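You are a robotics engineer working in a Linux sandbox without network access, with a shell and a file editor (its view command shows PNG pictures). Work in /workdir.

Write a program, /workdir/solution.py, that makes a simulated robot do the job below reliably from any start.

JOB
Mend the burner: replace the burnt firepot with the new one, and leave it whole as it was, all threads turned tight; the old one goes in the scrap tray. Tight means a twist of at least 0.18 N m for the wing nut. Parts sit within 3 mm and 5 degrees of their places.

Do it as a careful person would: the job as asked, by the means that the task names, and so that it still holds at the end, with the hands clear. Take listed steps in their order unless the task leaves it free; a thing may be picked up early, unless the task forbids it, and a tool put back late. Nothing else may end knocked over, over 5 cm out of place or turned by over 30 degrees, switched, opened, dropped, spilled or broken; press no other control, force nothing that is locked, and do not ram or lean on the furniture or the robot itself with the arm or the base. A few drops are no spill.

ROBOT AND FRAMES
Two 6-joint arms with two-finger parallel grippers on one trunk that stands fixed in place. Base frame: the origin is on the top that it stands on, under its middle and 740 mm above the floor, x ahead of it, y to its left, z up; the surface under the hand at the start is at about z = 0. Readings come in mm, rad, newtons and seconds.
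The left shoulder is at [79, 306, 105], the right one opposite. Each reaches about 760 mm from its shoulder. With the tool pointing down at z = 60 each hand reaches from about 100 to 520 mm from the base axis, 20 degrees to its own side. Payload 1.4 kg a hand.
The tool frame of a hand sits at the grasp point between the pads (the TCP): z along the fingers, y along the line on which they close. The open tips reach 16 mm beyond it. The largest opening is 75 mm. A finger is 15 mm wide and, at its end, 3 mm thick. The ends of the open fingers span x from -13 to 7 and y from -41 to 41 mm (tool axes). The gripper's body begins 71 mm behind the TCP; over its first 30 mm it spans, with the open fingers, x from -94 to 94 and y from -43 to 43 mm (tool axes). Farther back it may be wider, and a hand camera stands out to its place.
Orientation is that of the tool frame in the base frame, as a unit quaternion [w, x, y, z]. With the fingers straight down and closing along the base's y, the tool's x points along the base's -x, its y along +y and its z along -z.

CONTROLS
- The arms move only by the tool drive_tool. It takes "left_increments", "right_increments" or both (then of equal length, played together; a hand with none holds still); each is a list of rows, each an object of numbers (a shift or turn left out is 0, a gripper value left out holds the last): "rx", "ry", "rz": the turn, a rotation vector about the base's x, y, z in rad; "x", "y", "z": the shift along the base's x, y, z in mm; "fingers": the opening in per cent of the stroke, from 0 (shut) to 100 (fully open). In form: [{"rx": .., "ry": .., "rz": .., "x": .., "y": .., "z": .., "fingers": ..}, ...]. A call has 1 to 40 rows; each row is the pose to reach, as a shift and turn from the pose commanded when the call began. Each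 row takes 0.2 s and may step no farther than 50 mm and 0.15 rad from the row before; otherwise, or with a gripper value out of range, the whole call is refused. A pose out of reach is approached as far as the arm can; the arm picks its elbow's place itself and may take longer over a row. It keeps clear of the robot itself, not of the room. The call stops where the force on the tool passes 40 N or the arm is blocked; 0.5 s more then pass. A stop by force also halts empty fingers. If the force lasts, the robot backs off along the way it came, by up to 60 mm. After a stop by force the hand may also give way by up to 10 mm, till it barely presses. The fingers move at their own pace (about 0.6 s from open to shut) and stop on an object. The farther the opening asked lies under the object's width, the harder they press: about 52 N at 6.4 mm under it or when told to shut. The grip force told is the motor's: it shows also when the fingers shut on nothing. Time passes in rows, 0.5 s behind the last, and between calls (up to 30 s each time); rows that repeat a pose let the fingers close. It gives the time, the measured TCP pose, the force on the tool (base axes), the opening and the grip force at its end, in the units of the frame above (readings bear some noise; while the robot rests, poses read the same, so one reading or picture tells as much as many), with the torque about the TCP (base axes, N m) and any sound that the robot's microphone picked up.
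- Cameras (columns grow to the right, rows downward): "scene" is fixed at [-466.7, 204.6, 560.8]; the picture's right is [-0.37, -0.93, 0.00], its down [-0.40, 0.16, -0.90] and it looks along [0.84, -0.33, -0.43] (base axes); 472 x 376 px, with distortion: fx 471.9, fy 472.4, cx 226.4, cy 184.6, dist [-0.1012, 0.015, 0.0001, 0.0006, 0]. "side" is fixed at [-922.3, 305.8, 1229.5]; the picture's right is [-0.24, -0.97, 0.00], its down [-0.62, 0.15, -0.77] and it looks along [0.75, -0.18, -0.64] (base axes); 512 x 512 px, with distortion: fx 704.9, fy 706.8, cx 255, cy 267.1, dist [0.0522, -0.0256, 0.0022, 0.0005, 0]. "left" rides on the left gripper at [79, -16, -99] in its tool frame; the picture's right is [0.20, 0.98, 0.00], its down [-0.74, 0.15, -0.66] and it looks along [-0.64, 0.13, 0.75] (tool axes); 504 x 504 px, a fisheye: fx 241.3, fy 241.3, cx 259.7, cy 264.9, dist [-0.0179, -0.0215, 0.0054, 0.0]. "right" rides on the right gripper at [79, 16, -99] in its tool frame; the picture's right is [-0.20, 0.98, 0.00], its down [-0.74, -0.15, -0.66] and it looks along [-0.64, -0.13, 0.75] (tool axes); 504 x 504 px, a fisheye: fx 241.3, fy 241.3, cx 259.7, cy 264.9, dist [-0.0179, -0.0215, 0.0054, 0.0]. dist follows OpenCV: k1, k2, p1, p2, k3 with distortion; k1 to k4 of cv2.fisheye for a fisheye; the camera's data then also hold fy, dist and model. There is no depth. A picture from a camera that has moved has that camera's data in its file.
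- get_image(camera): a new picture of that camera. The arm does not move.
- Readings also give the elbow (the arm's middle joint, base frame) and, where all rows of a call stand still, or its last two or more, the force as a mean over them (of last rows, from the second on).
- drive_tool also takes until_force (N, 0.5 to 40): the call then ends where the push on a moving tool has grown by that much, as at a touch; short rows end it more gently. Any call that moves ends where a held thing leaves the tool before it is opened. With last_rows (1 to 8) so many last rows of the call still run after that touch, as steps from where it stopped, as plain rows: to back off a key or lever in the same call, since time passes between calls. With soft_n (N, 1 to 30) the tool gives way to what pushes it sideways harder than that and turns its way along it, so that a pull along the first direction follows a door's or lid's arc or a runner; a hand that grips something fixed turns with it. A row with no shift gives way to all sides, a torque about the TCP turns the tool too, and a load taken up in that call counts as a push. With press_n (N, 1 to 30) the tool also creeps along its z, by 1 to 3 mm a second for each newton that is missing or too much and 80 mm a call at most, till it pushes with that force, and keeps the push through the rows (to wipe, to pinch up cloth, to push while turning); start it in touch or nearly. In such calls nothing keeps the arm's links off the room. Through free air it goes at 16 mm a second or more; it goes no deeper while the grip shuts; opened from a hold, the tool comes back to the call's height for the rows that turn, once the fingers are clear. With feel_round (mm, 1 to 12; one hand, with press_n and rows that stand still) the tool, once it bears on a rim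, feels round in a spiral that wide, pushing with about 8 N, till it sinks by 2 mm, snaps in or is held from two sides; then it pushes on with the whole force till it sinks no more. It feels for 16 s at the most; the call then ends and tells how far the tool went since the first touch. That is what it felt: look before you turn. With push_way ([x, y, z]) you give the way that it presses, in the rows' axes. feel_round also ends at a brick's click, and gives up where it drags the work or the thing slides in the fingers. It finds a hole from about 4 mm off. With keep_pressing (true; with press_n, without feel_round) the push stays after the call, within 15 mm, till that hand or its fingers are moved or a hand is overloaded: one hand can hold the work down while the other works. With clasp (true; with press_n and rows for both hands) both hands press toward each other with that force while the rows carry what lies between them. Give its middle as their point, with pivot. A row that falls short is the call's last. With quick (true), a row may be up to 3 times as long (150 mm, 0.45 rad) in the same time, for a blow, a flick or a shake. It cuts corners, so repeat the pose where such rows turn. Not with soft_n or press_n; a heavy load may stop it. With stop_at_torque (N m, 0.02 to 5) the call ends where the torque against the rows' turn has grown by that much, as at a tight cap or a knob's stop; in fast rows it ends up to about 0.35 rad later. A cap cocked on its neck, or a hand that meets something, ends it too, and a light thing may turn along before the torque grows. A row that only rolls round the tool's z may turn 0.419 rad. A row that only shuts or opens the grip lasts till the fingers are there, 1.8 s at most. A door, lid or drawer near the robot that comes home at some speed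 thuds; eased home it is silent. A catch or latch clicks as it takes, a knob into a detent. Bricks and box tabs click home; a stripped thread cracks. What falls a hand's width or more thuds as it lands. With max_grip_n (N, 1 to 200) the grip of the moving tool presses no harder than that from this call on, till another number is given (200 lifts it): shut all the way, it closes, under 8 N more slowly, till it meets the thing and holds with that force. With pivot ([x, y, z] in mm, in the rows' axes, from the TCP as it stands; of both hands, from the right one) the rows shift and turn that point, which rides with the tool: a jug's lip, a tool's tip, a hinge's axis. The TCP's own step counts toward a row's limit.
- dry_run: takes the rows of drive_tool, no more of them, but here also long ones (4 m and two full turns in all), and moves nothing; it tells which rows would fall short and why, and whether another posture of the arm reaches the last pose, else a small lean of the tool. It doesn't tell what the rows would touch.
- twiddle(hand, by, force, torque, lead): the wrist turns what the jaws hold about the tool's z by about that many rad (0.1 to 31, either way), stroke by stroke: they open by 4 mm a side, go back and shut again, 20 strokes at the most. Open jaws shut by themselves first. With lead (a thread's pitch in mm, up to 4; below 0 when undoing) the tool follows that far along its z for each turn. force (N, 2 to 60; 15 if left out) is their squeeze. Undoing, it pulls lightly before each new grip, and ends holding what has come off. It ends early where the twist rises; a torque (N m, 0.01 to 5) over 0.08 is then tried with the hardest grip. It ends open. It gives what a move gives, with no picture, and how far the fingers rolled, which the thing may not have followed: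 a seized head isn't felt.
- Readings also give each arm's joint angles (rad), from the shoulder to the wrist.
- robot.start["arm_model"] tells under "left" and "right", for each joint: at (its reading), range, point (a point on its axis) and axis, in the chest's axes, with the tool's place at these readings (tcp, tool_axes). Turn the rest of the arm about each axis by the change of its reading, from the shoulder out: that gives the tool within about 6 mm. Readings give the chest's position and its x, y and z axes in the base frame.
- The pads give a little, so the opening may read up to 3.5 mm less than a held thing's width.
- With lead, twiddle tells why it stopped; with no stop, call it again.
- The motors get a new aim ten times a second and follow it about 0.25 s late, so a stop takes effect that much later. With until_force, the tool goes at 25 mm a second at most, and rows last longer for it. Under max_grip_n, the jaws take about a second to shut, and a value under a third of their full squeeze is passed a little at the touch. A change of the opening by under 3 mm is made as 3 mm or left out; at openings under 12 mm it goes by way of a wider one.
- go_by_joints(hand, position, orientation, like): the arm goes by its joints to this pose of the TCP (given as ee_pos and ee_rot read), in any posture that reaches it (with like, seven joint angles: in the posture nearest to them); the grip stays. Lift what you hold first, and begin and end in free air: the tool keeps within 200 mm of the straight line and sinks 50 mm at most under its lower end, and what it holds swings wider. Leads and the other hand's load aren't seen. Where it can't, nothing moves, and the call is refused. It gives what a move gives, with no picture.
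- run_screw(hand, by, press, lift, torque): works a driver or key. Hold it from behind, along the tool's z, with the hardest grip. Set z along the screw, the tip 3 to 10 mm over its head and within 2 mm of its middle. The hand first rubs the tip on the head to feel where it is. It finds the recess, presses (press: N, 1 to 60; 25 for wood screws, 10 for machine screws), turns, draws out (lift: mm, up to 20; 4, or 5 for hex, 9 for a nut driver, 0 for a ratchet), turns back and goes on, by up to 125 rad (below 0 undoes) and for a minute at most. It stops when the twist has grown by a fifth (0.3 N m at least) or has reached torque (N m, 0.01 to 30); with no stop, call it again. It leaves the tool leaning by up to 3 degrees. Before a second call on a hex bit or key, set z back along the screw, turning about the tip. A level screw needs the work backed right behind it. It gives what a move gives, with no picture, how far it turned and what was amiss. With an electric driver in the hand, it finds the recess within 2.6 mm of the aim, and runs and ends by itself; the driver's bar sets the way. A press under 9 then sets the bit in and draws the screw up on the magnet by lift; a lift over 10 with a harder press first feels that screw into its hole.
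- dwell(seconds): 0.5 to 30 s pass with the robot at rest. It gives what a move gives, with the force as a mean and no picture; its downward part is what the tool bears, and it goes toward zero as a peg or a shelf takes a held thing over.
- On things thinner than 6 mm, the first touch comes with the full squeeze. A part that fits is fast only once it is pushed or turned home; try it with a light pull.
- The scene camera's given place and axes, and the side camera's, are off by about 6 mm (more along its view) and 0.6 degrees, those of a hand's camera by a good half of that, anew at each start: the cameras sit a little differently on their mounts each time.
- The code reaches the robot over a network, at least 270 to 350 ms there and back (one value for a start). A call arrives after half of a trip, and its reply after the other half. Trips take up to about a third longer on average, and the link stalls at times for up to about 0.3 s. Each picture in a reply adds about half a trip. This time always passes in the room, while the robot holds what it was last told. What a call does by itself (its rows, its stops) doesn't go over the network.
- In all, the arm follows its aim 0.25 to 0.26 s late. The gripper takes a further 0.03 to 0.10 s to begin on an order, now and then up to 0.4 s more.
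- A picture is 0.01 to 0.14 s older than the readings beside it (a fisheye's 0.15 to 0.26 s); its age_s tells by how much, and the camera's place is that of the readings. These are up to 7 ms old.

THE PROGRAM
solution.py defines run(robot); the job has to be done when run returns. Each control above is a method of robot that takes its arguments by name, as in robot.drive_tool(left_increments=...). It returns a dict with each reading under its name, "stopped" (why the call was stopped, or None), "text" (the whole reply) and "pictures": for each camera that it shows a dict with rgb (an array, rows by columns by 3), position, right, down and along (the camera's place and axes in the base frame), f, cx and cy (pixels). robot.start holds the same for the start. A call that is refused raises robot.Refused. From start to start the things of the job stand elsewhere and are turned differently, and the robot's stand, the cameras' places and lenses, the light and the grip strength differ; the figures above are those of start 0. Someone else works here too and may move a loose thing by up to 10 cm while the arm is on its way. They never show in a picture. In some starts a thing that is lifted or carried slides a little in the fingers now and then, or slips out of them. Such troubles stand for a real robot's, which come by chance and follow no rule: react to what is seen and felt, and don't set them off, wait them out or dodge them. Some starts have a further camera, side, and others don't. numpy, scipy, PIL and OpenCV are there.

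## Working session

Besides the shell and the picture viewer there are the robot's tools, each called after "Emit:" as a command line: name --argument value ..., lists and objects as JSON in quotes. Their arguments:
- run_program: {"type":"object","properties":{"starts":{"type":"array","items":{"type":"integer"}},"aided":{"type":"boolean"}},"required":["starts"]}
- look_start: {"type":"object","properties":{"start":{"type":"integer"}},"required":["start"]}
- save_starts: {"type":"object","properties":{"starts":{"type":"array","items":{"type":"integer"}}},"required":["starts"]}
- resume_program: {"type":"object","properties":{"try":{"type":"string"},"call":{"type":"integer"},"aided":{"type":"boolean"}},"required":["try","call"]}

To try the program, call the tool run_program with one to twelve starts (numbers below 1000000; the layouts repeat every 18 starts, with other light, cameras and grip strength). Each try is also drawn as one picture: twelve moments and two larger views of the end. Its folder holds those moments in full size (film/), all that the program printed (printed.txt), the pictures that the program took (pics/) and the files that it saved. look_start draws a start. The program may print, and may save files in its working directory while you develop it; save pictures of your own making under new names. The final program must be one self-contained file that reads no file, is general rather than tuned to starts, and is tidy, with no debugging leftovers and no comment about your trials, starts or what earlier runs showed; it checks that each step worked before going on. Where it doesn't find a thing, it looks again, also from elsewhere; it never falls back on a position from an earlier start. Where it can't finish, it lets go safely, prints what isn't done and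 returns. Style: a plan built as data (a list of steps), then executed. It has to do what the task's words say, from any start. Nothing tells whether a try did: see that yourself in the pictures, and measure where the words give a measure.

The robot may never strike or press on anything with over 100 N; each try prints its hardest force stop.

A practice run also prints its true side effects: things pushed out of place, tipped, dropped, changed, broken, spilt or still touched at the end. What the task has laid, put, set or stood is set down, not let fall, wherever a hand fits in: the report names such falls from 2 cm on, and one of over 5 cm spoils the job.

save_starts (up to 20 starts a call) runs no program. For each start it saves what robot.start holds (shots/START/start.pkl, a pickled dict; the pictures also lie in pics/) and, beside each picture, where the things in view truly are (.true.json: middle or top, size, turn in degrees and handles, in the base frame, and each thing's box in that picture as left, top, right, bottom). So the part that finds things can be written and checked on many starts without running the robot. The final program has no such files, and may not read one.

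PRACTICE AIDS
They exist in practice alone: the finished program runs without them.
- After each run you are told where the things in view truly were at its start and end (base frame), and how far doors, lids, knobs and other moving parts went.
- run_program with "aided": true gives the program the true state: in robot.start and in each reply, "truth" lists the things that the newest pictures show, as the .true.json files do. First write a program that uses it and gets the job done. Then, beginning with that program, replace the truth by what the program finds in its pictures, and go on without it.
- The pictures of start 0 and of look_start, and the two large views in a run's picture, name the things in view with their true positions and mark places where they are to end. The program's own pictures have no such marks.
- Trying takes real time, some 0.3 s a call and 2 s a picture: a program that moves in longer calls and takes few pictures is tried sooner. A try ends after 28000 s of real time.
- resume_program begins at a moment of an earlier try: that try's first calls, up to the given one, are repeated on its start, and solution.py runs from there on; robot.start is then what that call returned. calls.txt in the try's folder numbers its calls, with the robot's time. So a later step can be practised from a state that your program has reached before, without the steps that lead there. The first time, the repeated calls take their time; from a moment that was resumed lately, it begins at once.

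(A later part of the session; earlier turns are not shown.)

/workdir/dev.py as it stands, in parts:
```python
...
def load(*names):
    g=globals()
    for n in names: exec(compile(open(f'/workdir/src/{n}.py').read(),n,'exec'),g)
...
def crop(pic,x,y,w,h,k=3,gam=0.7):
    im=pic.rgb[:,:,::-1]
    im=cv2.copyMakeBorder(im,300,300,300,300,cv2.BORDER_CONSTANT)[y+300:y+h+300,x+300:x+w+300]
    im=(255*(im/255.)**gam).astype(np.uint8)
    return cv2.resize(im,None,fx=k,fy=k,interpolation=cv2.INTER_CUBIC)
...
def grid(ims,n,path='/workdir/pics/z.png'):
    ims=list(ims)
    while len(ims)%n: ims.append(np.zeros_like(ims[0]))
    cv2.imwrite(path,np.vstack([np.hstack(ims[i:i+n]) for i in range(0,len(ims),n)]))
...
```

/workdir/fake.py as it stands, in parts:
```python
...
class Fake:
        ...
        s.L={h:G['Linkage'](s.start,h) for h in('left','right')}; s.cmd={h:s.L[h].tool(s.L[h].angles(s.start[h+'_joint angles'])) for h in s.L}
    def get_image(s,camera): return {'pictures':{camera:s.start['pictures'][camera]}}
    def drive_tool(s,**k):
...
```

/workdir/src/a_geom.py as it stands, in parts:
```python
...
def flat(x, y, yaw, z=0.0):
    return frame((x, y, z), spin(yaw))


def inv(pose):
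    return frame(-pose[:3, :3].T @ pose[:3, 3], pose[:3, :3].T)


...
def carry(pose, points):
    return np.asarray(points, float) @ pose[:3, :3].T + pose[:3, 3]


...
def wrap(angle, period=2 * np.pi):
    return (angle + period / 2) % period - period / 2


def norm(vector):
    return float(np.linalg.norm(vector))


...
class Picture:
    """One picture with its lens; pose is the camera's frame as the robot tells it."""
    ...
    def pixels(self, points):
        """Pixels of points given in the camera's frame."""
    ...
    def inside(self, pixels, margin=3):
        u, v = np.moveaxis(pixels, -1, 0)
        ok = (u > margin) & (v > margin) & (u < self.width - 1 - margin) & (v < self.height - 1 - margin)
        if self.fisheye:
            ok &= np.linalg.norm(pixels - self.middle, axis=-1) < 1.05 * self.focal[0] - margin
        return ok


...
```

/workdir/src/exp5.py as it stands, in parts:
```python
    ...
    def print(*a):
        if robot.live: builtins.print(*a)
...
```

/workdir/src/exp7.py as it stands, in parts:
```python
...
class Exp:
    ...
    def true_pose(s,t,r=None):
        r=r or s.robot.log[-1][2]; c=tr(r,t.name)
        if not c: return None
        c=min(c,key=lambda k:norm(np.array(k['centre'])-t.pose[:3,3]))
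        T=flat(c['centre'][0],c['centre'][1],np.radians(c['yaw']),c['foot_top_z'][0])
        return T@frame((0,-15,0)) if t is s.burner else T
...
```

Emit:
run_program --starts '[0,3,5,9,12,16]' --aided true

```text
start 0: the program ran to its end; ended at 599 s after 297 calls; force stops 0; side effects: fire pot is still touched; picture: runs/008_start0/film.png
truly, at the start (base frame, mm): burner base middle [250.0, 88.0, 48.0], turned -58.0 degrees; new firepot middle [288.0, -143.0, 30.0], turned 48.0 degrees; baffle bar middle [238.0, 81.0, 92.0], turned -58.0 degrees; wing nut middle [202.0, 138.0, 98.0], turned -58.0 degrees; wing nut middle [273.0, 23.0, 98.0], turned -58.0 degrees; burnt firepot middle [238.0, 81.0, 52.0], turned -58.0 degrees; scrap tray top [455.0, -184.0, 4.0], turned 11.0 degrees; scrap tray middle [455.0, -184.0, 11.0], turned 11.0 degrees; white tile shard middle [163.0, 516.0, 9.0], turned -136.0 degrees; leaflet middle [524.0, 174.0, 133.0], turned -40.0 degrees
truly, at the end (base frame, mm): burner base middle [250.0, 88.0, 48.0], turned -58.0 degrees; new firepot middle [238.0, 81.0, 75.0], turned 121.0 degrees; baffle bar middle [326.0, 501.0, 10.0], turned 46.0 degrees; wing nut middle [202.0, 297.0, 11.0], turned 75.0 degrees; wing nut middle [405.0, 3.0, 11.0], turned 29.0 degrees; burnt firepot middle [455.0, -185.0, 34.0], turned -169.0 degrees; scrap tray top [455.0, -184.0, 4.0], turned 11.0 degrees; leaflet middle [524.0, 174.0, 133.0], turned -40.0 degrees; scrap tray middle [455.0, -184.0, 11.0], turned 11.0 degrees; white tile shard middle [163.0, 516.0, 9.0], turned -136.0 degrees
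TROUBLE stuck

start 3: the program ran to its end; ended at 733 s after 384 calls; force stops 0; side effects: burner nut is still touched; picture: runs/008_start3/film.png
truly, at the start (base frame, mm): burner base middle [313.0, -40.0, 48.0], turned -64.0 degrees; new firepot middle [312.0, -230.0, 30.0], turned 135.0 degrees; baffle bar middle [300.0, -46.0, 92.0], turned -64.0 degrees; wing nut middle [270.0, 15.0, 98.0], turned -64.0 degrees; wing nut middle [330.0, -107.0, 98.0], turned -64.0 degrees; burnt firepot middle [300.0, -46.0, 52.0], turned -64.0 degrees; scrap tray top [467.0, -332.0, 4.0], turned 51.0 degrees; scrap tray middle [467.0, -332.0, 11.0], turned 51.0 degrees; white tile shard middle [127.0, 480.0, 9.0], turned -136.0 degrees; leaflet middle [444.0, 139.0, 133.0], turned -47.0 degrees
truly, at the end (base frame, mm): burner base middle [314.0, -39.0, 48.0], turned -64.0 degrees; new firepot middle [300.0, -45.0, 52.0], turned -64.0 degrees; baffle bar middle [300.0, -45.0, 92.0], turned -63.0 degrees; wing nut middle [271.0, 17.0, 115.0], turned -127.0 degrees; wing nut middle [207.0, -128.0, 11.0], turned 120.0 degrees; burnt firepot middle [468.0, -332.0, 34.0], turned 50.0 degrees; scrap tray top [467.0, -332.0, 4.0], turned 51.0 degrees; leaflet middle [444.0, 139.0, 133.0], turned -47.0 degrees; scrap tray middle [467.0, -332.0, 11.0], turned 51.0 degrees
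TROUBLE not engaged

start 5: the program ran to its end; ended at 415 s after 193 calls; force stops 0; side effects: burner bridge is still touched; picture: runs/008_start5/film.png
truly, at the start (base frame, mm): burner base middle [392.0, -94.0, 48.0], turned -32.0 degrees; new firepot middle [204.0, 65.0, 30.0], turned 14.0 degrees; baffle bar middle [385.0, -107.0, 92.0], turned -32.0 degrees; wing nut middle [327.0, -71.0, 98.0], turned -32.0 degrees; wing nut middle [442.0, -143.0, 98.0], turned -32.0 degrees; burnt firepot middle [385.0, -107.0, 52.0], turned -32.0 degrees; scrap tray top [454.0, -355.0, 4.0], turned 51.0 degrees; scrap tray middle [454.0, -355.0, 11.0], turned 51.0 degrees; leaflet middle [530.0, 124.0, 133.0], turned -48.0 degrees; white tile shard middle [127.0, 480.0, 9.0], turned -136.0 degrees
truly, at the end (base frame, mm): burner base middle [393.0, -94.0, 48.0], turned -32.0 degrees; new firepot middle [204.0, 65.0, 30.0], turned 14.0 degrees; baffle bar middle [255.0, -399.0, 10.0], turned -90.0 degrees; wing nut middle [254.0, -173.0, 11.0], turned 118.0 degrees; wing nut middle [331.0, -248.0, 11.0], turned 71.0 degrees; burnt firepot middle [385.0, -107.0, 52.0], turned -32.0 degrees; scrap tray top [454.0, -355.0, 4.0], turned 51.0 degrees; scrap tray middle [454.0, -355.0, 11.0], turned 51.0 degrees; white tile shard middle [127.0, 480.0, 9.0], turned -136.0 degrees; leaflet middle [530.0, 124.0, 133.0], turned -48.0 degrees
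TROUBLE stuck

start 9: the program ran to its end; ended at 466 s after 222 calls; force stops 1, the hardest at 40 N; side effects: burnt pot is still touched; picture: runs/008_start9/film.png
truly, at the start (base frame, mm): burner base middle [268.0, -122.0, 48.0], turned -96.0 degrees; new firepot middle [499.0, -327.0, 30.0], turned 51.0 degrees; baffle bar middle [253.0, -120.0, 92.0], turned -96.0 degrees; wing nut middle [260.0, -52.0, 98.0], turned -96.0 degrees; wing nut middle [246.0, -188.0, 98.0], turned -96.0 degrees; burnt firepot middle [253.0, -120.0, 52.0], turned -96.0 degrees; scrap tray top [300.0, -335.0, 4.0], turned -76.0 degrees; scrap tray middle [300.0, -335.0, 11.0], turned -76.0 degrees; white tile shard middle [680.0, 250.0, 9.0], turned 179.0 degrees; leaflet middle [709.0, -159.0, 133.0], turned -96.0 degrees
truly, at the end (base frame, mm): burner base middle [268.0, -122.0, 48.0], turned -96.0 degrees; new firepot middle [499.0, -327.0, 30.0], turned 51.0 degrees; baffle bar middle [252.0, 97.0, 10.0], turned -44.0 degrees; wing nut middle [185.0, -323.0, 11.0], turned -149.0 degrees; wing nut middle [405.0, -147.0, 11.0], turned -105.0 degrees; burnt firepot middle [299.0, -333.0, 35.0], turned -77.0 degrees; scrap tray top [300.0, -335.0, 4.0], turned -76.0 degrees; scrap tray middle [300.0, -335.0, 11.0], turned -76.0 degrees; leaflet middle [709.0, -159.0, 133.0], turned -96.0 degrees
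TROUBLE stuck

start 12: the program ran to its end; ended at 392 s after 176 calls; force stops 0; side effects: burner bridge is still touched; picture: runs/008_start12/film.png
truly, at the start (base frame, mm): burner base middle [304.0, -141.0, 48.0], turned -79.0 degrees; new firepot middle [226.0, -433.0, 30.0], turned -127.0 degrees; baffle bar middle [289.0, -144.0, 92.0], turned -79.0 degrees; wing nut middle [276.0, -77.0, 98.0], turned -79.0 degrees; wing nut middle [303.0, -211.0, 98.0], turned -79.0 degrees; burnt firepot middle [289.0, -144.0, 52.0], turned -79.0 degrees; scrap tray top [477.0, -562.0, 4.0], turned -16.0 degrees; leaflet middle [650.0, -256.0, 133.0], turned -79.0 degrees; scrap tray middle [477.0, -562.0, 11.0], turned -16.0 degrees; white tile shard middle [680.0, 250.0, 9.0], turned 179.0 degrees
truly, at the end (base frame, mm): burner base middle [304.0, -141.0, 48.0], turned -79.0 degrees; new firepot middle [226.0, -433.0, 30.0], turned -127.0 degrees; baffle bar middle [254.0, 73.0, 10.0], turned -44.0 degrees; wing nut middle [181.0, -202.0, 11.0], turned -60.0 degrees; wing nut middle [336.0, -348.0, 11.0], turned 74.0 degrees; burnt firepot middle [289.0, -144.0, 52.0], turned -79.0 degrees; scrap tray top [477.0, -562.0, 4.0], turned -16.0 degrees
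TROUBLE stuck

start 16: the program ran to its end; ended at 393 s after 182 calls; force stops 0; side effects: burner bridge is still touched; picture: runs/008_start16/film.png
truly, at the start (base frame, mm): burner base middle [324.0, -146.0, 48.0], turned -81.0 degrees; new firepot middle [352.0, -353.0, 30.0], turned -116.0 degrees; baffle bar middle [309.0, -148.0, 92.0], turned -81.0 degrees; wing nut middle [299.0, -81.0, 98.0], turned -81.0 degrees; wing nut middle [320.0, -215.0, 98.0], turned -81.0 degrees; burnt firepot middle [309.0, -148.0, 52.0], turned -81.0 degrees; scrap tray top [338.0, -577.0, 4.0], turned 23.0 degrees; leaflet middle [698.0, -225.0, 133.0], turned -92.0 degrees; white tile shard middle [680.0, 250.0, 9.0], turned 179.0 degrees; scrap tray middle [338.0, -577.0, 11.0], turned 23.0 degrees
truly, at the end (base frame, mm): burner base middle [324.0, -146.0, 48.0], turned -81.0 degrees; new firepot middle [352.0, -353.0, 30.0], turned -116.0 degrees; baffle bar middle [259.0, 76.0, 10.0], turned -44.0 degrees; wing nut middle [186.0, -197.0, 11.0], turned -60.0 degrees; wing nut middle [161.0, -98.0, 11.0], turned 120.0 degrees; burnt firepot middle [309.0, -148.0, 52.0], turned -81.0 degrees; scrap tray top [338.0, -577.0, 4.0], turned 23.0 degrees
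TROUBLE stuck
```

```bash
cd /workdir && grep -v 'stroke [0-9]' runs/008_start3/notes.txt | cut -c1-190 | sed -n '1,400p' | grep -v ' see ' | head -120
```

```text
0 0.0 placed by truth burner base [299.5 -46.6   0. ]
0 0.0 placed by truth new firepot [ 312. -230.    0.]
0 0.0 placed by truth scrap tray [ 467. -332.    0.]
0 0.0 placed by truth leaflet [444. 139.   0.]
0 0.0 placed by truth white tile shard [127. 480.   0.]
0 0.0 mount 0.914989301516592
0 0.0 mount 0.9522944815027886
2 None leaflet [444.0, 139.0, 133.0] -47.0 0 [0.0, 265.0] est [444. 139.   0.] -47.0
4 None leaflet [444.0, 139.0, 133.0] -47.0 0 [0.0, 265.0] est [444. 139.   0.] -47.0
8 None strokes 1.0 left 0.0 -1.3543053618766876
14 None strokes 0.0 left 0.0 -1.3697044646866505
23 49.7 wing nut [270.0, 15.0, 98.0] -64.0 0 [87.0, 109.0] est [268.6  16.2  87. ] -65.1
36 83.5 wing nut [270.0, 15.0, 99.0] 34.0 0 [88.0, 110.0] est [267.3  16.6  87. ] -64.6
45 None wing nut [270.0, 15.0, 101.0] -151.0 0 [90.0, 112.0] est [267.2  16.6  87. ] -64.6
52 None wing nut [270.0, 15.0, 102.0] 20.0 0 [91.0, 113.0] est [267.   16.6  87. ] -64.5
63 166.8 wing nut [270.0, 15.0, 104.0] -160.0 0 [93.0, 115.0] est [266.9  16.6  87. ] -64.5
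66 None wing nut [270.0, 15.0, 139.0] 20.0 0 [127.0, 150.0] est [266.8  15.9 129.4] 36.5
66 None park 0.017124952791608125 [225. 100.   0.]
69 179.8 over None [-161.1   -2.1   26.7] 109.3 F [-0.3 -1.4  1.3] Tz -0.05 gap 13.2 []
70 181.1 down 0 None [-161.3   -1.8   20. ] 109.4 F [ 0.7 -0.5  3.6] Tz -0.03 gap 13.2 []
71 182.3 down -3 None [-162.1   -1.4   19.5] 109.5 F [-0.9  0.2  8.2] Tz -0.04 gap 13.2 []
72 None set wing nut [230.0, 99.0, 11.0] 28.0 0 [0.0, 22.0] est [225.  100.9   1.2] 45.1
76 None left wing nut [230.0, 98.0, 11.0] 28.0 0 [0.0, 22.0] est [225.  100.7   0. ] 44.9
85 None strokes 1.0 right 0.0 0.18693624212362003
91 None strokes 0.0 right 0.0 0.19964993552666654
99 232.8 wing nut [330.0, -107.0, 98.0] -64.0 0 [87.0, 109.0] est [ 323.2 -106.6   87. ] -65.4
110 261.1 wing nut [330.0, -107.0, 99.0] -56.0 0 [88.0, 110.0] est [ 323.  -107.3   87. ] -65.5
121 291.1 wing nut [330.0, -107.0, 101.0] 116.0 0 [90.0, 112.0] est [ 323.  -107.2   87. ] -65.4
130 319.0 wing nut [330.0, -107.0, 102.0] -70.0 0 [91.0, 113.0] est [ 323.1 -107.5   87. ] -65.5
139 None wing nut [330.0, -107.0, 104.0] 110.0 0 [93.0, 115.0] est [ 323.1 -107.3   87. ] -65.4
144 None wing nut [332.0, -108.0, 141.0] 111.0 1 [129.0, 152.0] est [ 325.9 -108.7  129. ] 125.6
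144 None park 0.06655288505886751 [ 200. -125.    0.]
150 371.4 over None [  33.3 -118.5   26.7] -159.8 F [-1.4 -1.   1.9] Tz -0.01 gap 13.4 []
151 372.7 down 0 None [  32.7 -120.3   19.1] -159.7 F [ 0.3 -1.4  2. ] Tz 0.04 gap 13.4 []
152 373.8 down -3 None [  33.8 -120.4   18.7] -159.8 F [-2.2 -0.6  6.2] Tz 0.01 gap 13.3 []
153 None set wing nut [208.0, -128.0, 11.0] 120.0 1 [0.0, 23.0] est [ 199.4 -126.3    0.4] 134.8
157 None left wing nut [207.0, -128.0, 11.0] 120.0 0 [0.0, 22.0] est [ 199.2 -126.6    0. ] 134.8
178 414.0 shut None [ -1.    0.5 103.4] 0.3 F [ 0.1  0.3 -0.5] Tz -0.05 gap 23.6 []
179 415.9 lifted None [  1.   -1.4 119.8] 0.1 F [-3.  -3.3 -5. ] Tz -0.03 gap 23.6 []
180 None baffle bar [300.0, -47.0, 109.0] -64.0 1 [99.0, 120.0] est [293.5 -48.2  98.3] -65.6
181 417.9 park 0.07291882011772002 [ 250. -400.    0.]
187 429.5 over None [ 302.7 -187.9   28.1] -69.4 F [-1.7  2.8 -3.4] Tz -0.03 gap 23.6 []
188 430.9 down 0 None [ 300.5 -187.6   22.6] -69.1 F [-1.1  0.2  3.8] Tz -0.04 gap 23.6 []
189 432.2 down -3 None [ 301.6 -188.5   21.8] -69.4 F [-2.3  2.8  7. ] Tz -0.06 gap 23.6 []
190 None set baffle bar [261.0, -396.0, 10.0] -133.0 0 [0.0, 20.0] est [ 247.6 -398.9    0.4] -135.1
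194 None left baffle bar [261.0, -396.0, 10.0] -133.0 0 [0.0, 20.0] est [ 246.8 -398.1    0. ] -135.0
196 None placed by truth baffle bar [ 261. -396.    0.]
209 None move burnt firepot 0.0
217 477.5 shut None [-0.1  0.4 72.6] -0.0 F [-2.4 -1.3  0.1] Tz -0.07 gap 53.7 []
218 479.8 lifted None [  1.7  -2.8 108.5] 0.1 F [-0.3 -0.5 -5.1] Tz 0.01 gap 53.7 []
219 None burnt firepot [298.0, -50.0, 88.0] -64.0 1 [57.0, 119.0] est [290.8 -48.8  57.9] -65.0
222 None held burnt firepot [477.0, -326.0, 96.0] 53.0 2 [64.0, 127.0] est [ 467.2 -329.2   69.5] 51.5
227 None held burnt firepot [471.0, -331.0, 51.0] 49.0 1 [20.0, 82.0] est [ 460.8 -334.2   25.2] 48.0
235 None held burnt firepot [471.0, -331.0, 40.0] 50.0 1 [9.0, 71.0] est [ 460.3 -334.4   13.3] 48.3
239 513.3 over None [332.7  26.5  62.2] 113.4 F [-2.   0.4 -3.7] Tz -0.02 gap 53.7 []
240 514.6 down 0 None [331.9  28.6  58.7] 113.5 F [1.8 0.3 1.2] Tz 0.04 gap 53.7 []
241 515.9 down -3 None [333.2  27.7  58.3] 113.5 F [5.8 1.3 4.8] Tz -0.09 gap 53.7 []
242 None set burnt firepot [468.0, -331.0, 35.0] 50.0 1 [4.0, 66.0] est [ 459.5 -334.5    7.7] 48.6
249 None left burnt firepot [468.0, -332.0, 34.0] 50.0 0 [4.0, 64.0] est [ 458.7 -333.7    4. ] 48.6
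270 None move new firepot 0.0
277 585.0 shut None [173.  -70.3  48.4] -160.7 F [1.3 0.6 2.6] Tz 0.0 gap 53.7 []
278 587.3 lifted None [172.5 -73.6  88.5] -160.8 F [ 0.6 -0.8 -4.2] Tz 0.05 gap 53.7 []
279 None new firepot [307.0, -231.0, 69.0] 135.0 1 [38.0, 100.0] est [ 298.4 -231.5   40.1] 134.1
282 None held new firepot [298.0, -50.0, 113.0] -63.0 2 [82.0, 144.0] est [290.8 -48.3  87.2] -64.9
287 None held new firepot [299.0, -47.0, 91.0] -63.0 1 [60.0, 121.0] est [291.6 -45.1  65. ] -64.8
296 None held new firepot [300.0, -48.0, 80.0] -64.0 1 [49.0, 110.0] est [292.9 -45.   54.4] -64.8
300 620.2 over None [  1.5  -0.8 103.2] 0.1 F [ 0.4  1.3 -4.6] Tz -0.01 gap 53.7 []
301 621.5 down 26 None [-0.6 -0.9 94.4] 0.4 F [ 1.1  0.3 -0.5] Tz -0.03 gap 53.7 []
302 623.9 down 0 None [ 0.4 -0.2 73.8] 0.1 F [1.8 1.8 1. ] Tz -0.04 gap 53.7 []
303 625.1 down -3 None [-0.5 -0.7 73.1] 0.2 F [ 1.  -1.1  3.7] Tz 0.01 gap 53.7 []
304 None set new firepot [300.0, -45.0, 52.0] -63.0 0 [22.0, 82.0] est [292.2 -43.1  24.7] -64.8
310 None left new firepot [300.0, -45.0, 52.0] -63.0 0 [22.0, 82.0] est [292.9 -43.3  22. ] -64.8
312 None move baffle bar 0.0
323 650.7 shut None [ 300.6 -191.    19.8] -69.3 F [ 0.1  0.5 -0.1] Tz -0.06 gap 27.3 []
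324 652.5 lifted None [ 300. -192.   38.] -69.3 F [ 1.3 -1.1 -5.3] Tz 0.0 gap 23.6 []
325 None baffle bar [259.0, -396.0, 26.0] -133.0 1 [15.0, 37.0] est [ 247.6 -396.4   18.1] -134.2
328 None held baffle bar [304.0, -49.0, 131.0] -64.0 1 [119.0, 143.0] est [295.7 -46.8 123.2] -65.2
333 None held baffle bar [301.0, -46.0, 115.0] -63.0 1 [104.0, 126.0] est [292.9 -43.3 107.1] -64.7
338 None held baffle bar [301.0, -45.0, 108.0] -63.0 1 [97.0, 119.0] est [293.3 -42.7  99.8] -64.7
342 675.3 over None [ -0.3  -0.4 118.8] 0.3 F [ 1.2  1.6 -2.4] Tz 0.03 gap 23.6 []
343 676.6 down 9 None [  1.3   0.2 111.6] 0.1 F [ 0.2  0.6 -1.7] Tz -0.05 gap 23.6 []
344 677.9 down 0 None [ -1.1  -0.8 103.3] 0.3 F [2.9 2.1 1.4] Tz 0.01 gap 23.6 []
345 679.0 down -3 None [  0.4   0.2 102.8] -0.1 F [-0.8  1.2  2.3] Tz -0.04 gap 23.6 []
346 None set baffle bar [300.0, -45.0, 92.0] -63.0 0 [82.0, 102.0] est [293.2 -42.9  82.9] -64.9
350 None left baffle bar [300.0, -45.0, 92.0] -63.0 0 [82.0, 102.0] est [292.9 -43.1  82. ] -64.6
352 None limit 0.25
352 None strokes 1.0 left 0.0 -1.3897045037014162
363 703.7 shut None [-157.6   -0.8   19.7] 91.3 F [ 0.5 -0.8  0.1] Tz 0.07 gap 13.8 []
364 705.0 lifted None [-156.8   -1.1   37.9] 91.2 F [-0.5  0.8 -2.7] Tz 0.0 gap 13.8 []
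365 None wing nut [232.0, 96.0, 29.0] 28.0 1 [18.0, 41.0] est [224.3  97.8  18.2] 26.7
366 706.8 offset [-0.3  0.1 -1.4  0.3 -0.1 -0. ]
368 None held wing nut [268.0, 17.0, 137.0] 37.0 1 [126.0, 148.0] est [261.6  18.7 126.6] 35.8
370 None held wing nut [269.0, 17.0, 114.0] 37.0 0 [103.0, 125.0] est [262.3  18.2 102.9] 35.9
375 None held wing nut [272.0, 16.0, 110.0] 37.0 1 [99.0, 121.0] est [265.   17.8  99. ] 35.8
380 723.6 onto 95 None [-64.5  -0.6 114.4] 100.1 F [-0.4  1.9  0.1] Tz 0.02 gap 13.3 []
380 723.6 wing nut [269.0, 11.0, 107.0] 53.0 1 [95.0, 118.0] est [264.8  14.7  94.7] 35.6
381 724.7 onto 93 None [-65.5   1.4 114.2] 100.4 F [ 2.9 -3.8  4.7] Tz 0.02 gap 13.3 []
381 724.7 wing nut [269.0, 11.0, 106.0] 53.0 1 [95.0, 118.0] est [266.3  16.5  94.5] 35.9
382 725.8 onto 90 None [-64.8  -0.2 114.1] 100.2 F [ 2.8 -2.   7. ] Tz 0.01 gap 13.3 []
382 725.8 wing nut [269.0, 11.0, 106.0] 53.0 1 [95.0, 118.0] est [265.3  15.   94.4] 35.6
383 731.5 first None [-66.3   1.1 114.6] -79.4 F [ 0.6 -0.3  2.8] Tz 0.04 gap 13.3 []
383 731.5 wing nut [273.0, 17.0, 106.0] -127.0 1 [95.0, 118.0] est [266.2  17.8  94.9] -144.0
384 732.7 pull rise 10.2 None [-67.7   0.2 122.9] -79.6 F [-2.5  3.  -2.3] Tz 0.04 gap 13.3 []
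```

View /workdir/runs/008_start3/film.png

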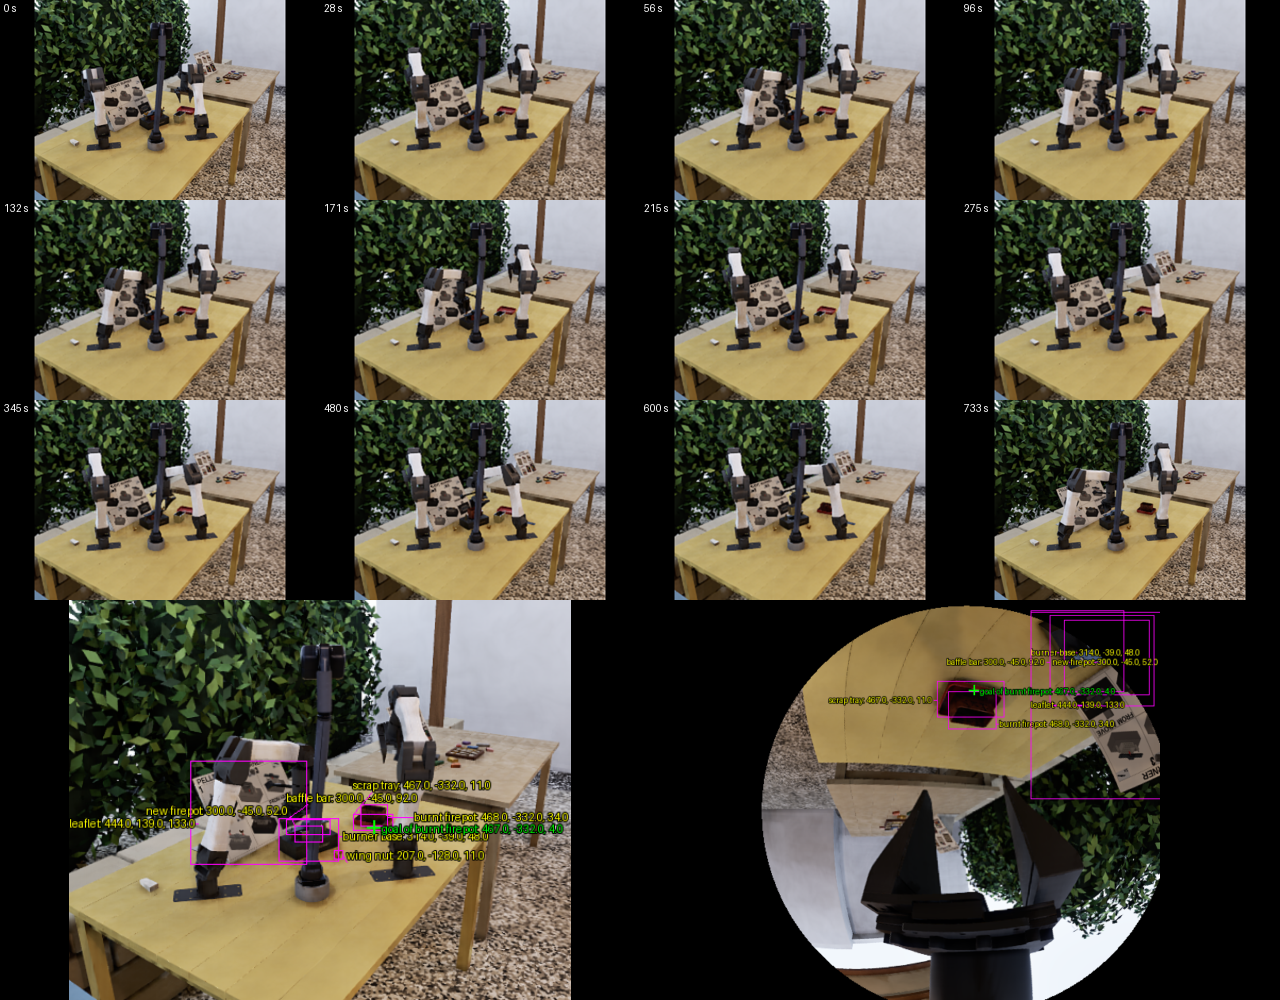

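```bash
cd /workdir && for s in 0 5 9 12 16; do echo == $s; tail -n 14 runs/008_start$s/notes.txt | cut -c1-175; done; echo; tail -n 16 runs/008_start3/notes.txt | grep see
```

```text
== 0
270 None see new firepot True 0.73 203 [-0.5 -0.2  0.1 -0.3  0.5 -0.2]
271 564.1 shut None [218.6 -71.4  50.3] 106.0 F [-1.8 -0.8  0.1] Tz -0.02 gap 53.7 []
272 566.4 lifted None [218.6 -74.1  89.6] 106.0 F [-1.3  0.  -5.4] Tz 0.02 gap 53.7 []
273 None new firepot [286.0, -145.0, 69.0] 48.0 1 [38.0, 100.0] est [ 285.9 -143.2   39.3] 47.3
276 None see burner base True 0.86 124 [-1.6  2.7  4.8  0.4  0.7  0.1]
276 None held new firepot [233.0, 76.0, 113.0] 122.0 1 [83.0, 144.0] est [232.6  77.5  84.7] 121.4
281 None see burner base True 0.9 106 [ 2.7  1.1 -0.4  0.  -0.1 -0.4]
281 None held new firepot [235.0, 82.0, 95.0] 122.0 1 [65.0, 126.0] est [235.2  82.2  65.3] 121.4
290 None see burner base True 0.89 146 [ 0.4  0.5  0.   0.  -0.1 -0.2]
290 None held new firepot [238.0, 80.0, 86.0] 121.0 0 [56.0, 116.0] est [237.4  81.   56. ] 121.0
294 594.9 over None [  1.5  -0.7 105.7] 179.8 F [-1.  -2.6 -4.3] Tz 0.04 gap 53.7 []
295 596.2 down 26 None [-0.7  0.7 97.7] -179.7 F [ 1.1  3.6 -1.3] Tz -0.03 gap 53.7 []
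296 598.6 down 0 None [ 0.1 -0.1 95.9] -179.9 F [0.4 4.6 9.4] Tz -0.05 gap 53.7 []
297 None set new firepot [238.0, 81.0, 75.0] 121.0 2 [44.0, 107.0] est [238.   84.1  45.6] 121.0
== 5
163 None see wing nut True 0.7 33 [ 1.5 -0.2  1.8 -0.   0.  -1. ]
165 None see wing nut True 0.68 29 [ 0.1 -0.7  0.7 -0.   0.2  0. ]
167 None see wing nut True 0.71 41 [ 0.1  1.   1.3  0.5 -0.  -0.5]
170 None see burner base True 0.85 327 [-0.9  0.9 -0.   0.1  0.   0.1]
172 None see burner base True 0.83 351 [-0.9  0.4  0.2 -0.   0.   0. ]
177 None see burner base True 0.81 361 [ 0.2 -1.4  0.2 -0.3 -0.  -0. ]
181 398.9 shut None [ -0.4  -0.3 102.4] -0.1 F [0.1 0.3 0.5] Tz 0.04 gap 27.4 []
182 400.1 lifted None [ -0.3   0.  115.8] -0.1 F [-4.9 -1.5 -5.6] Tz 0.03 gap 23.7 []
183 None baffle bar [385.0, -107.0, 104.0] -32.0 1 [94.0, 115.0] est [ 380.3 -107.6   95.4] -32.1
184 401.9 park 0.0474554176303289 [ 250. -400.    0.]
190 411.9 over None [  45.1 -317.2   27.8] -58.0 F [ 2.  -2.2 -2.1] Tz 0.02 gap 23.7 []
191 413.1 down 0 None [  44.8 -317.6   25. ] -58.1 F [0.8 1.6 5.5] Tz -0.05 gap 23.7 []
192 414.4 down -3 None [  44.8 -316.5   25. ] -57.9 F [ 0.6 -2.3  8.3] Tz 0.06 gap 23.7 []
193 None set baffle bar [255.0, -399.0, 10.0] -90.0 0 [0.0, 20.0] est [ 249.9 -399.8    4.6] -89.9
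== 9
198 None see burner base True 0.9 326 [ 0.3 -1.5 -0.3 -0.3 -0.   0.1]
200 None see burner base True 0.78 328 [ 0.7 -0.4  0.2 -0.2 -0.1  0. ]
201 432.3 shut None [-0.5  0.1 71.7] -179.9 F [0.  1.1 2.3] Tz -0.01 gap 53.7 []
202 434.6 lifted None [ -1.4   1.  110.4] -179.8 F [-0.8  0.1 -4.9] Tz -0.01 gap 53.7 []
203 None burnt firepot [254.0, -118.0, 90.0] -96.0 0 [60.0, 120.0] est [ 249.5 -119.3   60.7] -97.0
206 None see scrap tray True 0.9 65 [ 0.6 -9.3 -3.5 -0.2  0.3 -1.7]
206 None held burnt firepot [304.0, -328.0, 94.0] -75.0 3 [62.0, 126.0] est [ 297.1 -332.6   72.3] -76.1
211 None see scrap tray True 0.78 65 [-0.7  0.  -0.6 -0.4  0.2  0.7]
211 None held burnt firepot [300.0, -332.0, 50.0] -77.0 3 [18.0, 83.0] est [ 293.2 -336.9   29.2] -77.7
216 None see scrap tray True 0.85 71 [-0.5 -0.9 -2.4 -0.4 -0.5 -0. ]
216 None held burnt firepot [299.0, -332.0, 36.0] -77.0 2 [4.0, 67.0] est [ 291.9 -337.4   14.4] -77.6
220 463.2 over None [210.9  68.8  63.8] -160.6 F [-3.   1.3  5.6] Tz -0.07 gap 53.7 []
221 465.1 down 0 None [211.2  68.6  63.1] -160.7 F [-1.1  4.  13.6] Tz -0.19 gap 53.7 []
222 None set burnt firepot [299.0, -333.0, 35.0] -77.0 2 [4.0, 67.0] est [ 291.7 -337.8   13.3] -77.8
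== 12
151 None see wing nut True 0.67 35 [-0.1 -0.8  0.8  0.3 -0.1  0.1]
153 None see wing nut True 0.7 33 [ 0.5 -0.5 -1.   0.1 -0.  -0.9]
155 None see wing nut True 0.61 36 [0.4 0.8 1.4 0.7 0.  0.3]
158 None see burner base True 0.83 319 [-0.7 -0.9 -0.3 -0.1 -0.2  0.3]
161 None see burner base True 0.82 340 [ 0.5  0.3 -0.2  0.1 -0.2  0.1]
163 None see burner base True 0.82 354 [ 0.7  0.  -0.1 -0.   0.  -0.3]
164 374.8 shut None [ -0.3   0.4 101.4] 0.1 F [-0.9 -0.7  0.7] Tz -0.01 gap 27.4 []
165 376.7 lifted None [  0.3  -1.  117.4] 0.2 F [-1.8 -0.7 -3.8] Tz 0.02 gap 23.6 []
166 None baffle bar [289.0, -145.0, 105.0] -79.0 2 [94.0, 116.0] est [ 282.5 -146.1   98. ] -79.6
167 378.4 park 0.04392513363251553 [250.  75.   0.]
173 388.4 over None [-221.8    5.5   26. ] 35.0 F [-1.7 -5.  -4.2] Tz 0.01 gap 23.6 []
174 389.8 down 0 None [-222.2    7.4   25.2] 34.7 F [0.6 1.7 5.1] Tz -0.08 gap 23.6 []
175 391.1 down -3 None [-223.7    5.9   25.2] 34.9 F [2.3 3.  7.1] Tz 0.04 gap 23.6 []
176 None set baffle bar [254.0, 73.0, 10.0] -44.0 1 [0.0, 21.0] est [249.5  75.7   5.8] -44.9
== 16
151 None see wing nut True 0.58 28 [-2.6 -1.4  0.5  0.1 -0.2 -0.6]
153 None see wing nut True 0.57 25 [ 1.3 -1.4  0.4 -0.1 -0.2 -1.3]
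155 None see wing nut True 0.6 35 [-0.9  0.4 -0.7 -0.3  0.2 -0.3]
158 None see burner base True 0.82 339 [-0.2  0.9 -0.1  0.1 -0.1  0.2]
160 None see burner base True 0.82 364 [-0.9 -0.8 -0.6 -0.2 -0.2  0.2]
165 None see burner base True 0.79 373 [ 0.3 -0.1  0.6 -0.1 -0.1 -0.1]
170 376.4 shut None [  0.5  -0.3 101. ] 0.2 F [0.9 0.7 0.5] Tz -0.01 gap 27.3 []
171 378.3 lifted None [  1.5  -1.4 115.6] -0.0 F [-1.2 -1.8 -3.9] Tz -0.02 gap 23.7 []
172 None baffle bar [308.0, -149.0, 104.0] -81.0 1 [93.0, 115.0] est [ 297.5 -154.8   96.6] -82.0
173 380.1 park 0.04188714803158224 [250.  75.   0.]
179 390.2 over None [-232.4  -16.5   26.1] 37.0 F [-0.2  0.2 -2. ] Tz 0.03 gap 23.7 []
180 391.5 down 0 None [-231.4  -15.6   24.7] 36.8 F [1.4 3.9 5.8] Tz -0.07 gap 23.7 []
181 392.7 down -3 None [-232.3  -16.6   24.4] 37.0 F [3.3 3.2 7.2] Tz 0.0 gap 23.7 []
182 None set baffle bar [259.0, 76.0, 10.0] -44.0 0 [0.0, 20.0] est [248.8  74.4   5.4] -44.9

368 None see burner base True 0.71 325 [ 2.2  0.4  1.8 -0.4 -0.6 -0.1]
370 None see burner base True 0.66 311 [ 1.4  1.2  0.1 -0.2 -0.4  0.1]
375 None see burner base True 0.66 316 [-1.8 -0.8 -3.6 -0.1  0.1 -0.1]
```

```bash
cd /workdir && grep -n 'see ' runs/008_start3/notes.txt | sed -n '40,120p' | cut -c1-110 | awk '{print $1,$4,$5,$6,$7,$8}' | tr '\n' ';'; ls runs/008_start3 runs/008_start3/pics | head -20
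```

```text
115:213 burner base True 0.84 306;116:216 burner base True 0.75 319;120:222 scrap tray True 0.69 53;122:227 scrap tray True 0.64 55;124:235 scrap tray True 0.71 62;131:252 scrap tray True 0.66 187;132:254 scrap tray True 0.64 222;133:256 scrap tray True 0.69 217;134:258 scrap tray True 0.76 298;135:260 burner base True 0.88 116;136:262 burner base True 0.87 110;137:264 burner base True 0.9 144;138:266 new firepot True 0.84 173;139:268 new firepot True 0.8 143;140:270 new firepot True 0.87 155;142:272 new firepot True 0.82 168;143:274 new firepot True 0.77 177;144:276 new firepot True 0.75 211;148:282 burner base True 0.9 91;150:287 burner base True 0.9 98;152:296 burner base True 0.89 102;160:312 burner base True 0.86 281;162:315 baffle bar True 0.75 105;163:317 baffle bar True 0.73 115;164:322 baffle bar True 0.71 122;168:328 burner base True 0.89 173;170:333 burner base True 0.85 193;172:338 burner base True 0.84 202;180:352 burner base True 0.82 326;183:356 wing nut True 0.45 28;184:358 wing nut True 0.55 39;185:360 wing nut True 0.51 40;190:368 burner base True 0.71 325;192:370 burner base True 0.66 311;194:375 burner base True 0.66 316;runs/008_start3:
calls.txt
film
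film.png
log.pkl
notes.txt
pics
printed.txt
solution.py

runs/008_start3/pics:
000_left.json
000_left.png
000_right.json
000_right.png
000_scene.json
000_scene.png
000_side.json
000_side.png
003_left.json
```

```bash
cd /workdir && cat > u1.py <<'E'
from dev import *
def logpic(run,i):
    L=logs(run); r=L[i][2]; k=L[i][1].get('camera'); return Picture(r['pictures'][k]),r,k
_l={}
def logs(run):
    if run not in _l: _l[run]=pickle.load(open(f'/workdir/runs/{run}/log.pkl','rb'))
    return _l[run]
def boxcrop(run,i,name,w=200,h=150,k=2.5,gam=.6):
    p,r,c=logpic(run,i); t=[t for t in r['truth'] if t['name']==name and 'centre' in t][0]
    uv=p.pixels(carry(inv(p.pose),[t['centre']]))[0]
    return crop(p,int(uv[0]-w/2),int(uv[1]-h/2),w,h,k,gam)
if __name__=='__main__':
    run='008_start3'
    grid([boxcrop(run,i,'burner base',220,170,2.2) for i in (260,262,264)]+[boxcrop(run,i,'new firepot',121,94,4)[:374,:484] for i in (266,268,270,272,274,276)],3)
E
python u1.py
```

```text
(no output)
```

View /workdir/pics/z.png

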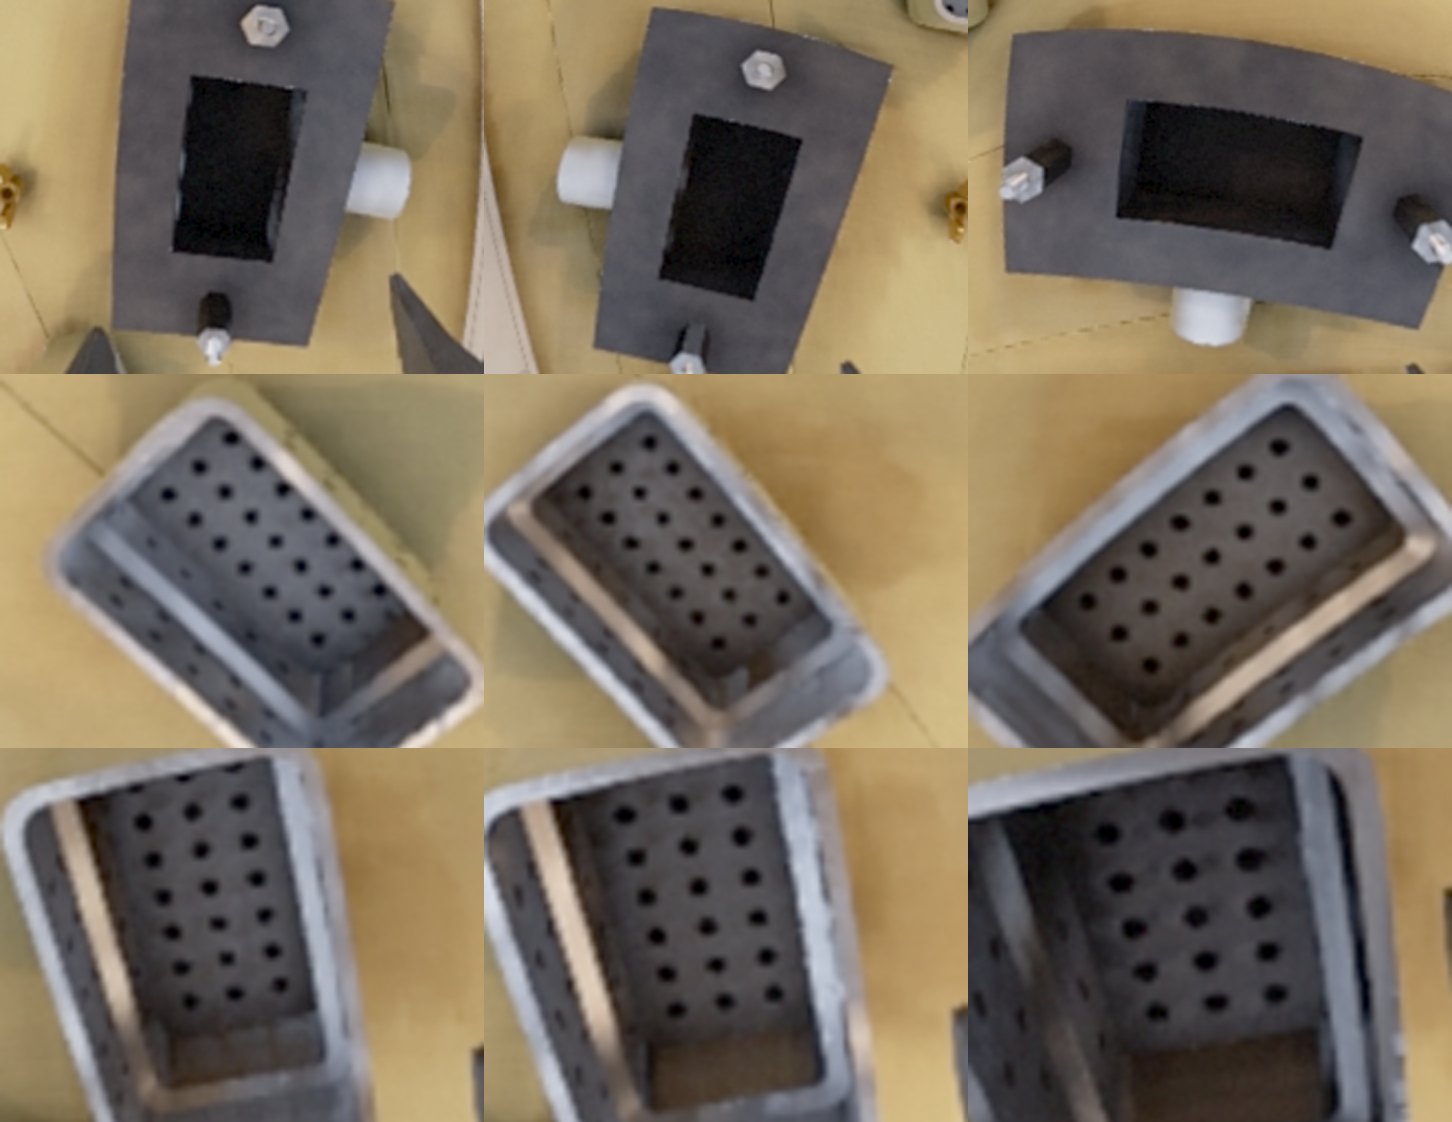

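```bash
cd /workdir && cat > u2.py <<'E'
from u1 import *
items=[]
for run in sorted(os.listdir('runs')):
    if not run.startswith(('008','007')): continue
    L=logs(run)
    for i,(n,k,r) in enumerate(L):
        if n!='get_image': continue
        t=[t for t in r['truth'] if t['name']=='new firepot' and 'centre' in t]
        if not t or t[0]['foot_top_z'][0]>2: continue
        t=t[0]; p=Picture(r['pictures'][k['camera']]); T=flat(t['centre'][0],t['centre'][1],np.radians(t['yaw']))
        e=(inv(T)@p.pose)[:3,3]-[0,0,30]; uv=p.pixels(carry(inv(p.pose),[t['centre']]))[0]
        if p.inside(uv,35): items.append((norm(e),np.degrees(np.arctan2(e[1],e[0])),np.degrees(np.arcsin(e[2]/norm(e))),run,i))
    _=L; del L; __import__('u1')._l.clear()
pickle.dump(items,open('/tmp/potviews.pkl','wb'))
ims=[]
for az in (0,45,90,135,180,-135,-90,-45):
    c=sorted([it for it in items if abs(wrap(it[1]-az,360))<25 and it[2]<58],key=lambda it:it[0]/np.cos(np.radians(it[2])))[:1]
    for it in c:
        im=boxcrop(it[3],it[4],'new firepot',110,110,3.4); cv2.putText(im,'%d az%d el%d'%it[:3],(5,15),0,.5,(255,255,255)); ims.append(im)
grid(ims,4)
E
python u2.py
```

```text
(no output)
```

View /workdir/pics/z.png

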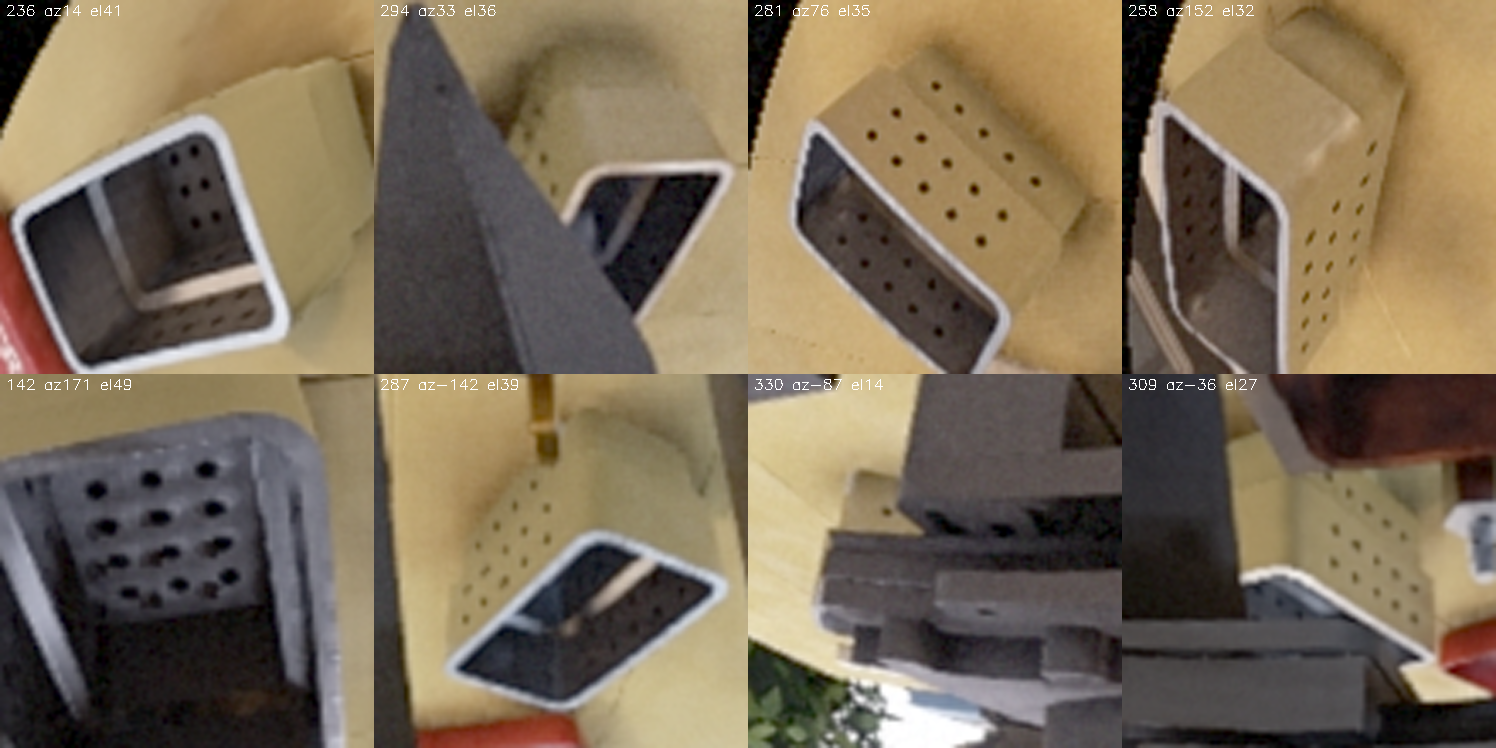

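```bash
cd /workdir && cat > u3.py <<'E'
from u1 import *
ims=[crop(logpic('008_start0',i)[0],100,130,320,240,2,.55) for i in (290,297)]+[crop(logpic('008_start3',i)[0],100,130,320,240,2,.55) for i in (296,304)]
grid(ims,2)
for run,i in (('008_start0',290),('008_start0',297),('008_start3',296),('008_start3',304)):
    print([ (t['name'],t['centre'],t['yaw'],t.get('tilt')) for t in logpic(run,i)[1]['truth'] if t['name'] in('burner base','new firepot')])
L=logs('008_start0')
for i in range(291,297): print(i,L[i][1],L[i][2]['text'][:60]) if i==296 else None
E
python u3.py | cut -c1-1500
```

```text
[('burner base', [250.0, 88.0, 48.0], -58.0, 0), ('new firepot', [238.0, 80.0, 86.0], 121.0, 0)]
[('burner base', [250.0, 88.0, 48.0], -58.0, 0), ('new firepot', [238.0, 81.0, 75.0], 121.0, 2)]
[('burner base', [314.0, -39.0, 48.0], -64.0, 0), ('new firepot', [300.0, -48.0, 80.0], -64.0, 1)]
[('burner base', [314.0, -39.0, 48.0], -64.0, 0), ('new firepot', [300.0, -45.0, 52.0], -63.0, 0)]
296 {'right_increments': [{'x': -0.32179493245291724, 'y': 1.1463344390233203, 'z': -2.3284314669576816, 'rx': -0.00013601885933867838, 'ry': 0.00170666873026038, 'rz': 9.289311372231701e-06}, {'x': -0.6899112130668072, 'y': 1.2256222789293076, 'z': -5.4755436388019945, 'rx': 0.0001707894178543835, 'ry': 0.002402736337977894, 'rz': 1.4080275319709589e-05}, {'x': -1.2198422425682054, 'y': 1.0036782936425226, 'z': -9.676092685171895, 'rx': 1.6905991131499638e-05, 'ry': 0.004018235679726374, 'rz': -0.008808476475307176}, {'x': -1.2017478876736618, 'y': 1.0538048759062946, 'z': -13.847322363372157, 'rx': 0.0003169169778963273, 'ry': 0.0036321667154082015, 'rz': -0.0051881703712535}, {'x': -0.32295300448697617, 'y': 0.3883779714991249, 'z': -17.88074365667559, 'rx': -0.002521542265115358, 'ry': -0.002314268508760105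, 'rz': -0.010912561940755188}, {'x': -0.7020942096809506, 'y': 0.6101006931148589, 'z': -22.111022259682088, 'rx': -0.0011613467381334812, 'ry': -0.0001009736053766526, 'rz': -0.007060281998942247}, {'x': -1.1781527821793247, 'y': 0.44928801383504435, 'z': -27.09225856902448, 'rx': -0.005798688809766544, 'ry': 0.004018019804706674, 'rz': -0.011546462984025816}, {'x': -1.204811478421533, 'y': 0.4998630396633956, 'z': -29.43507239033336, 'rx': -0.007809607710179116, 'ry': 0.005215499398939418, 'rz': -0.007991355729477458}]} t: 598.6
left_ee_pos: [268.7, 333.1, 310.3]
left_ee_rot: [0.
```

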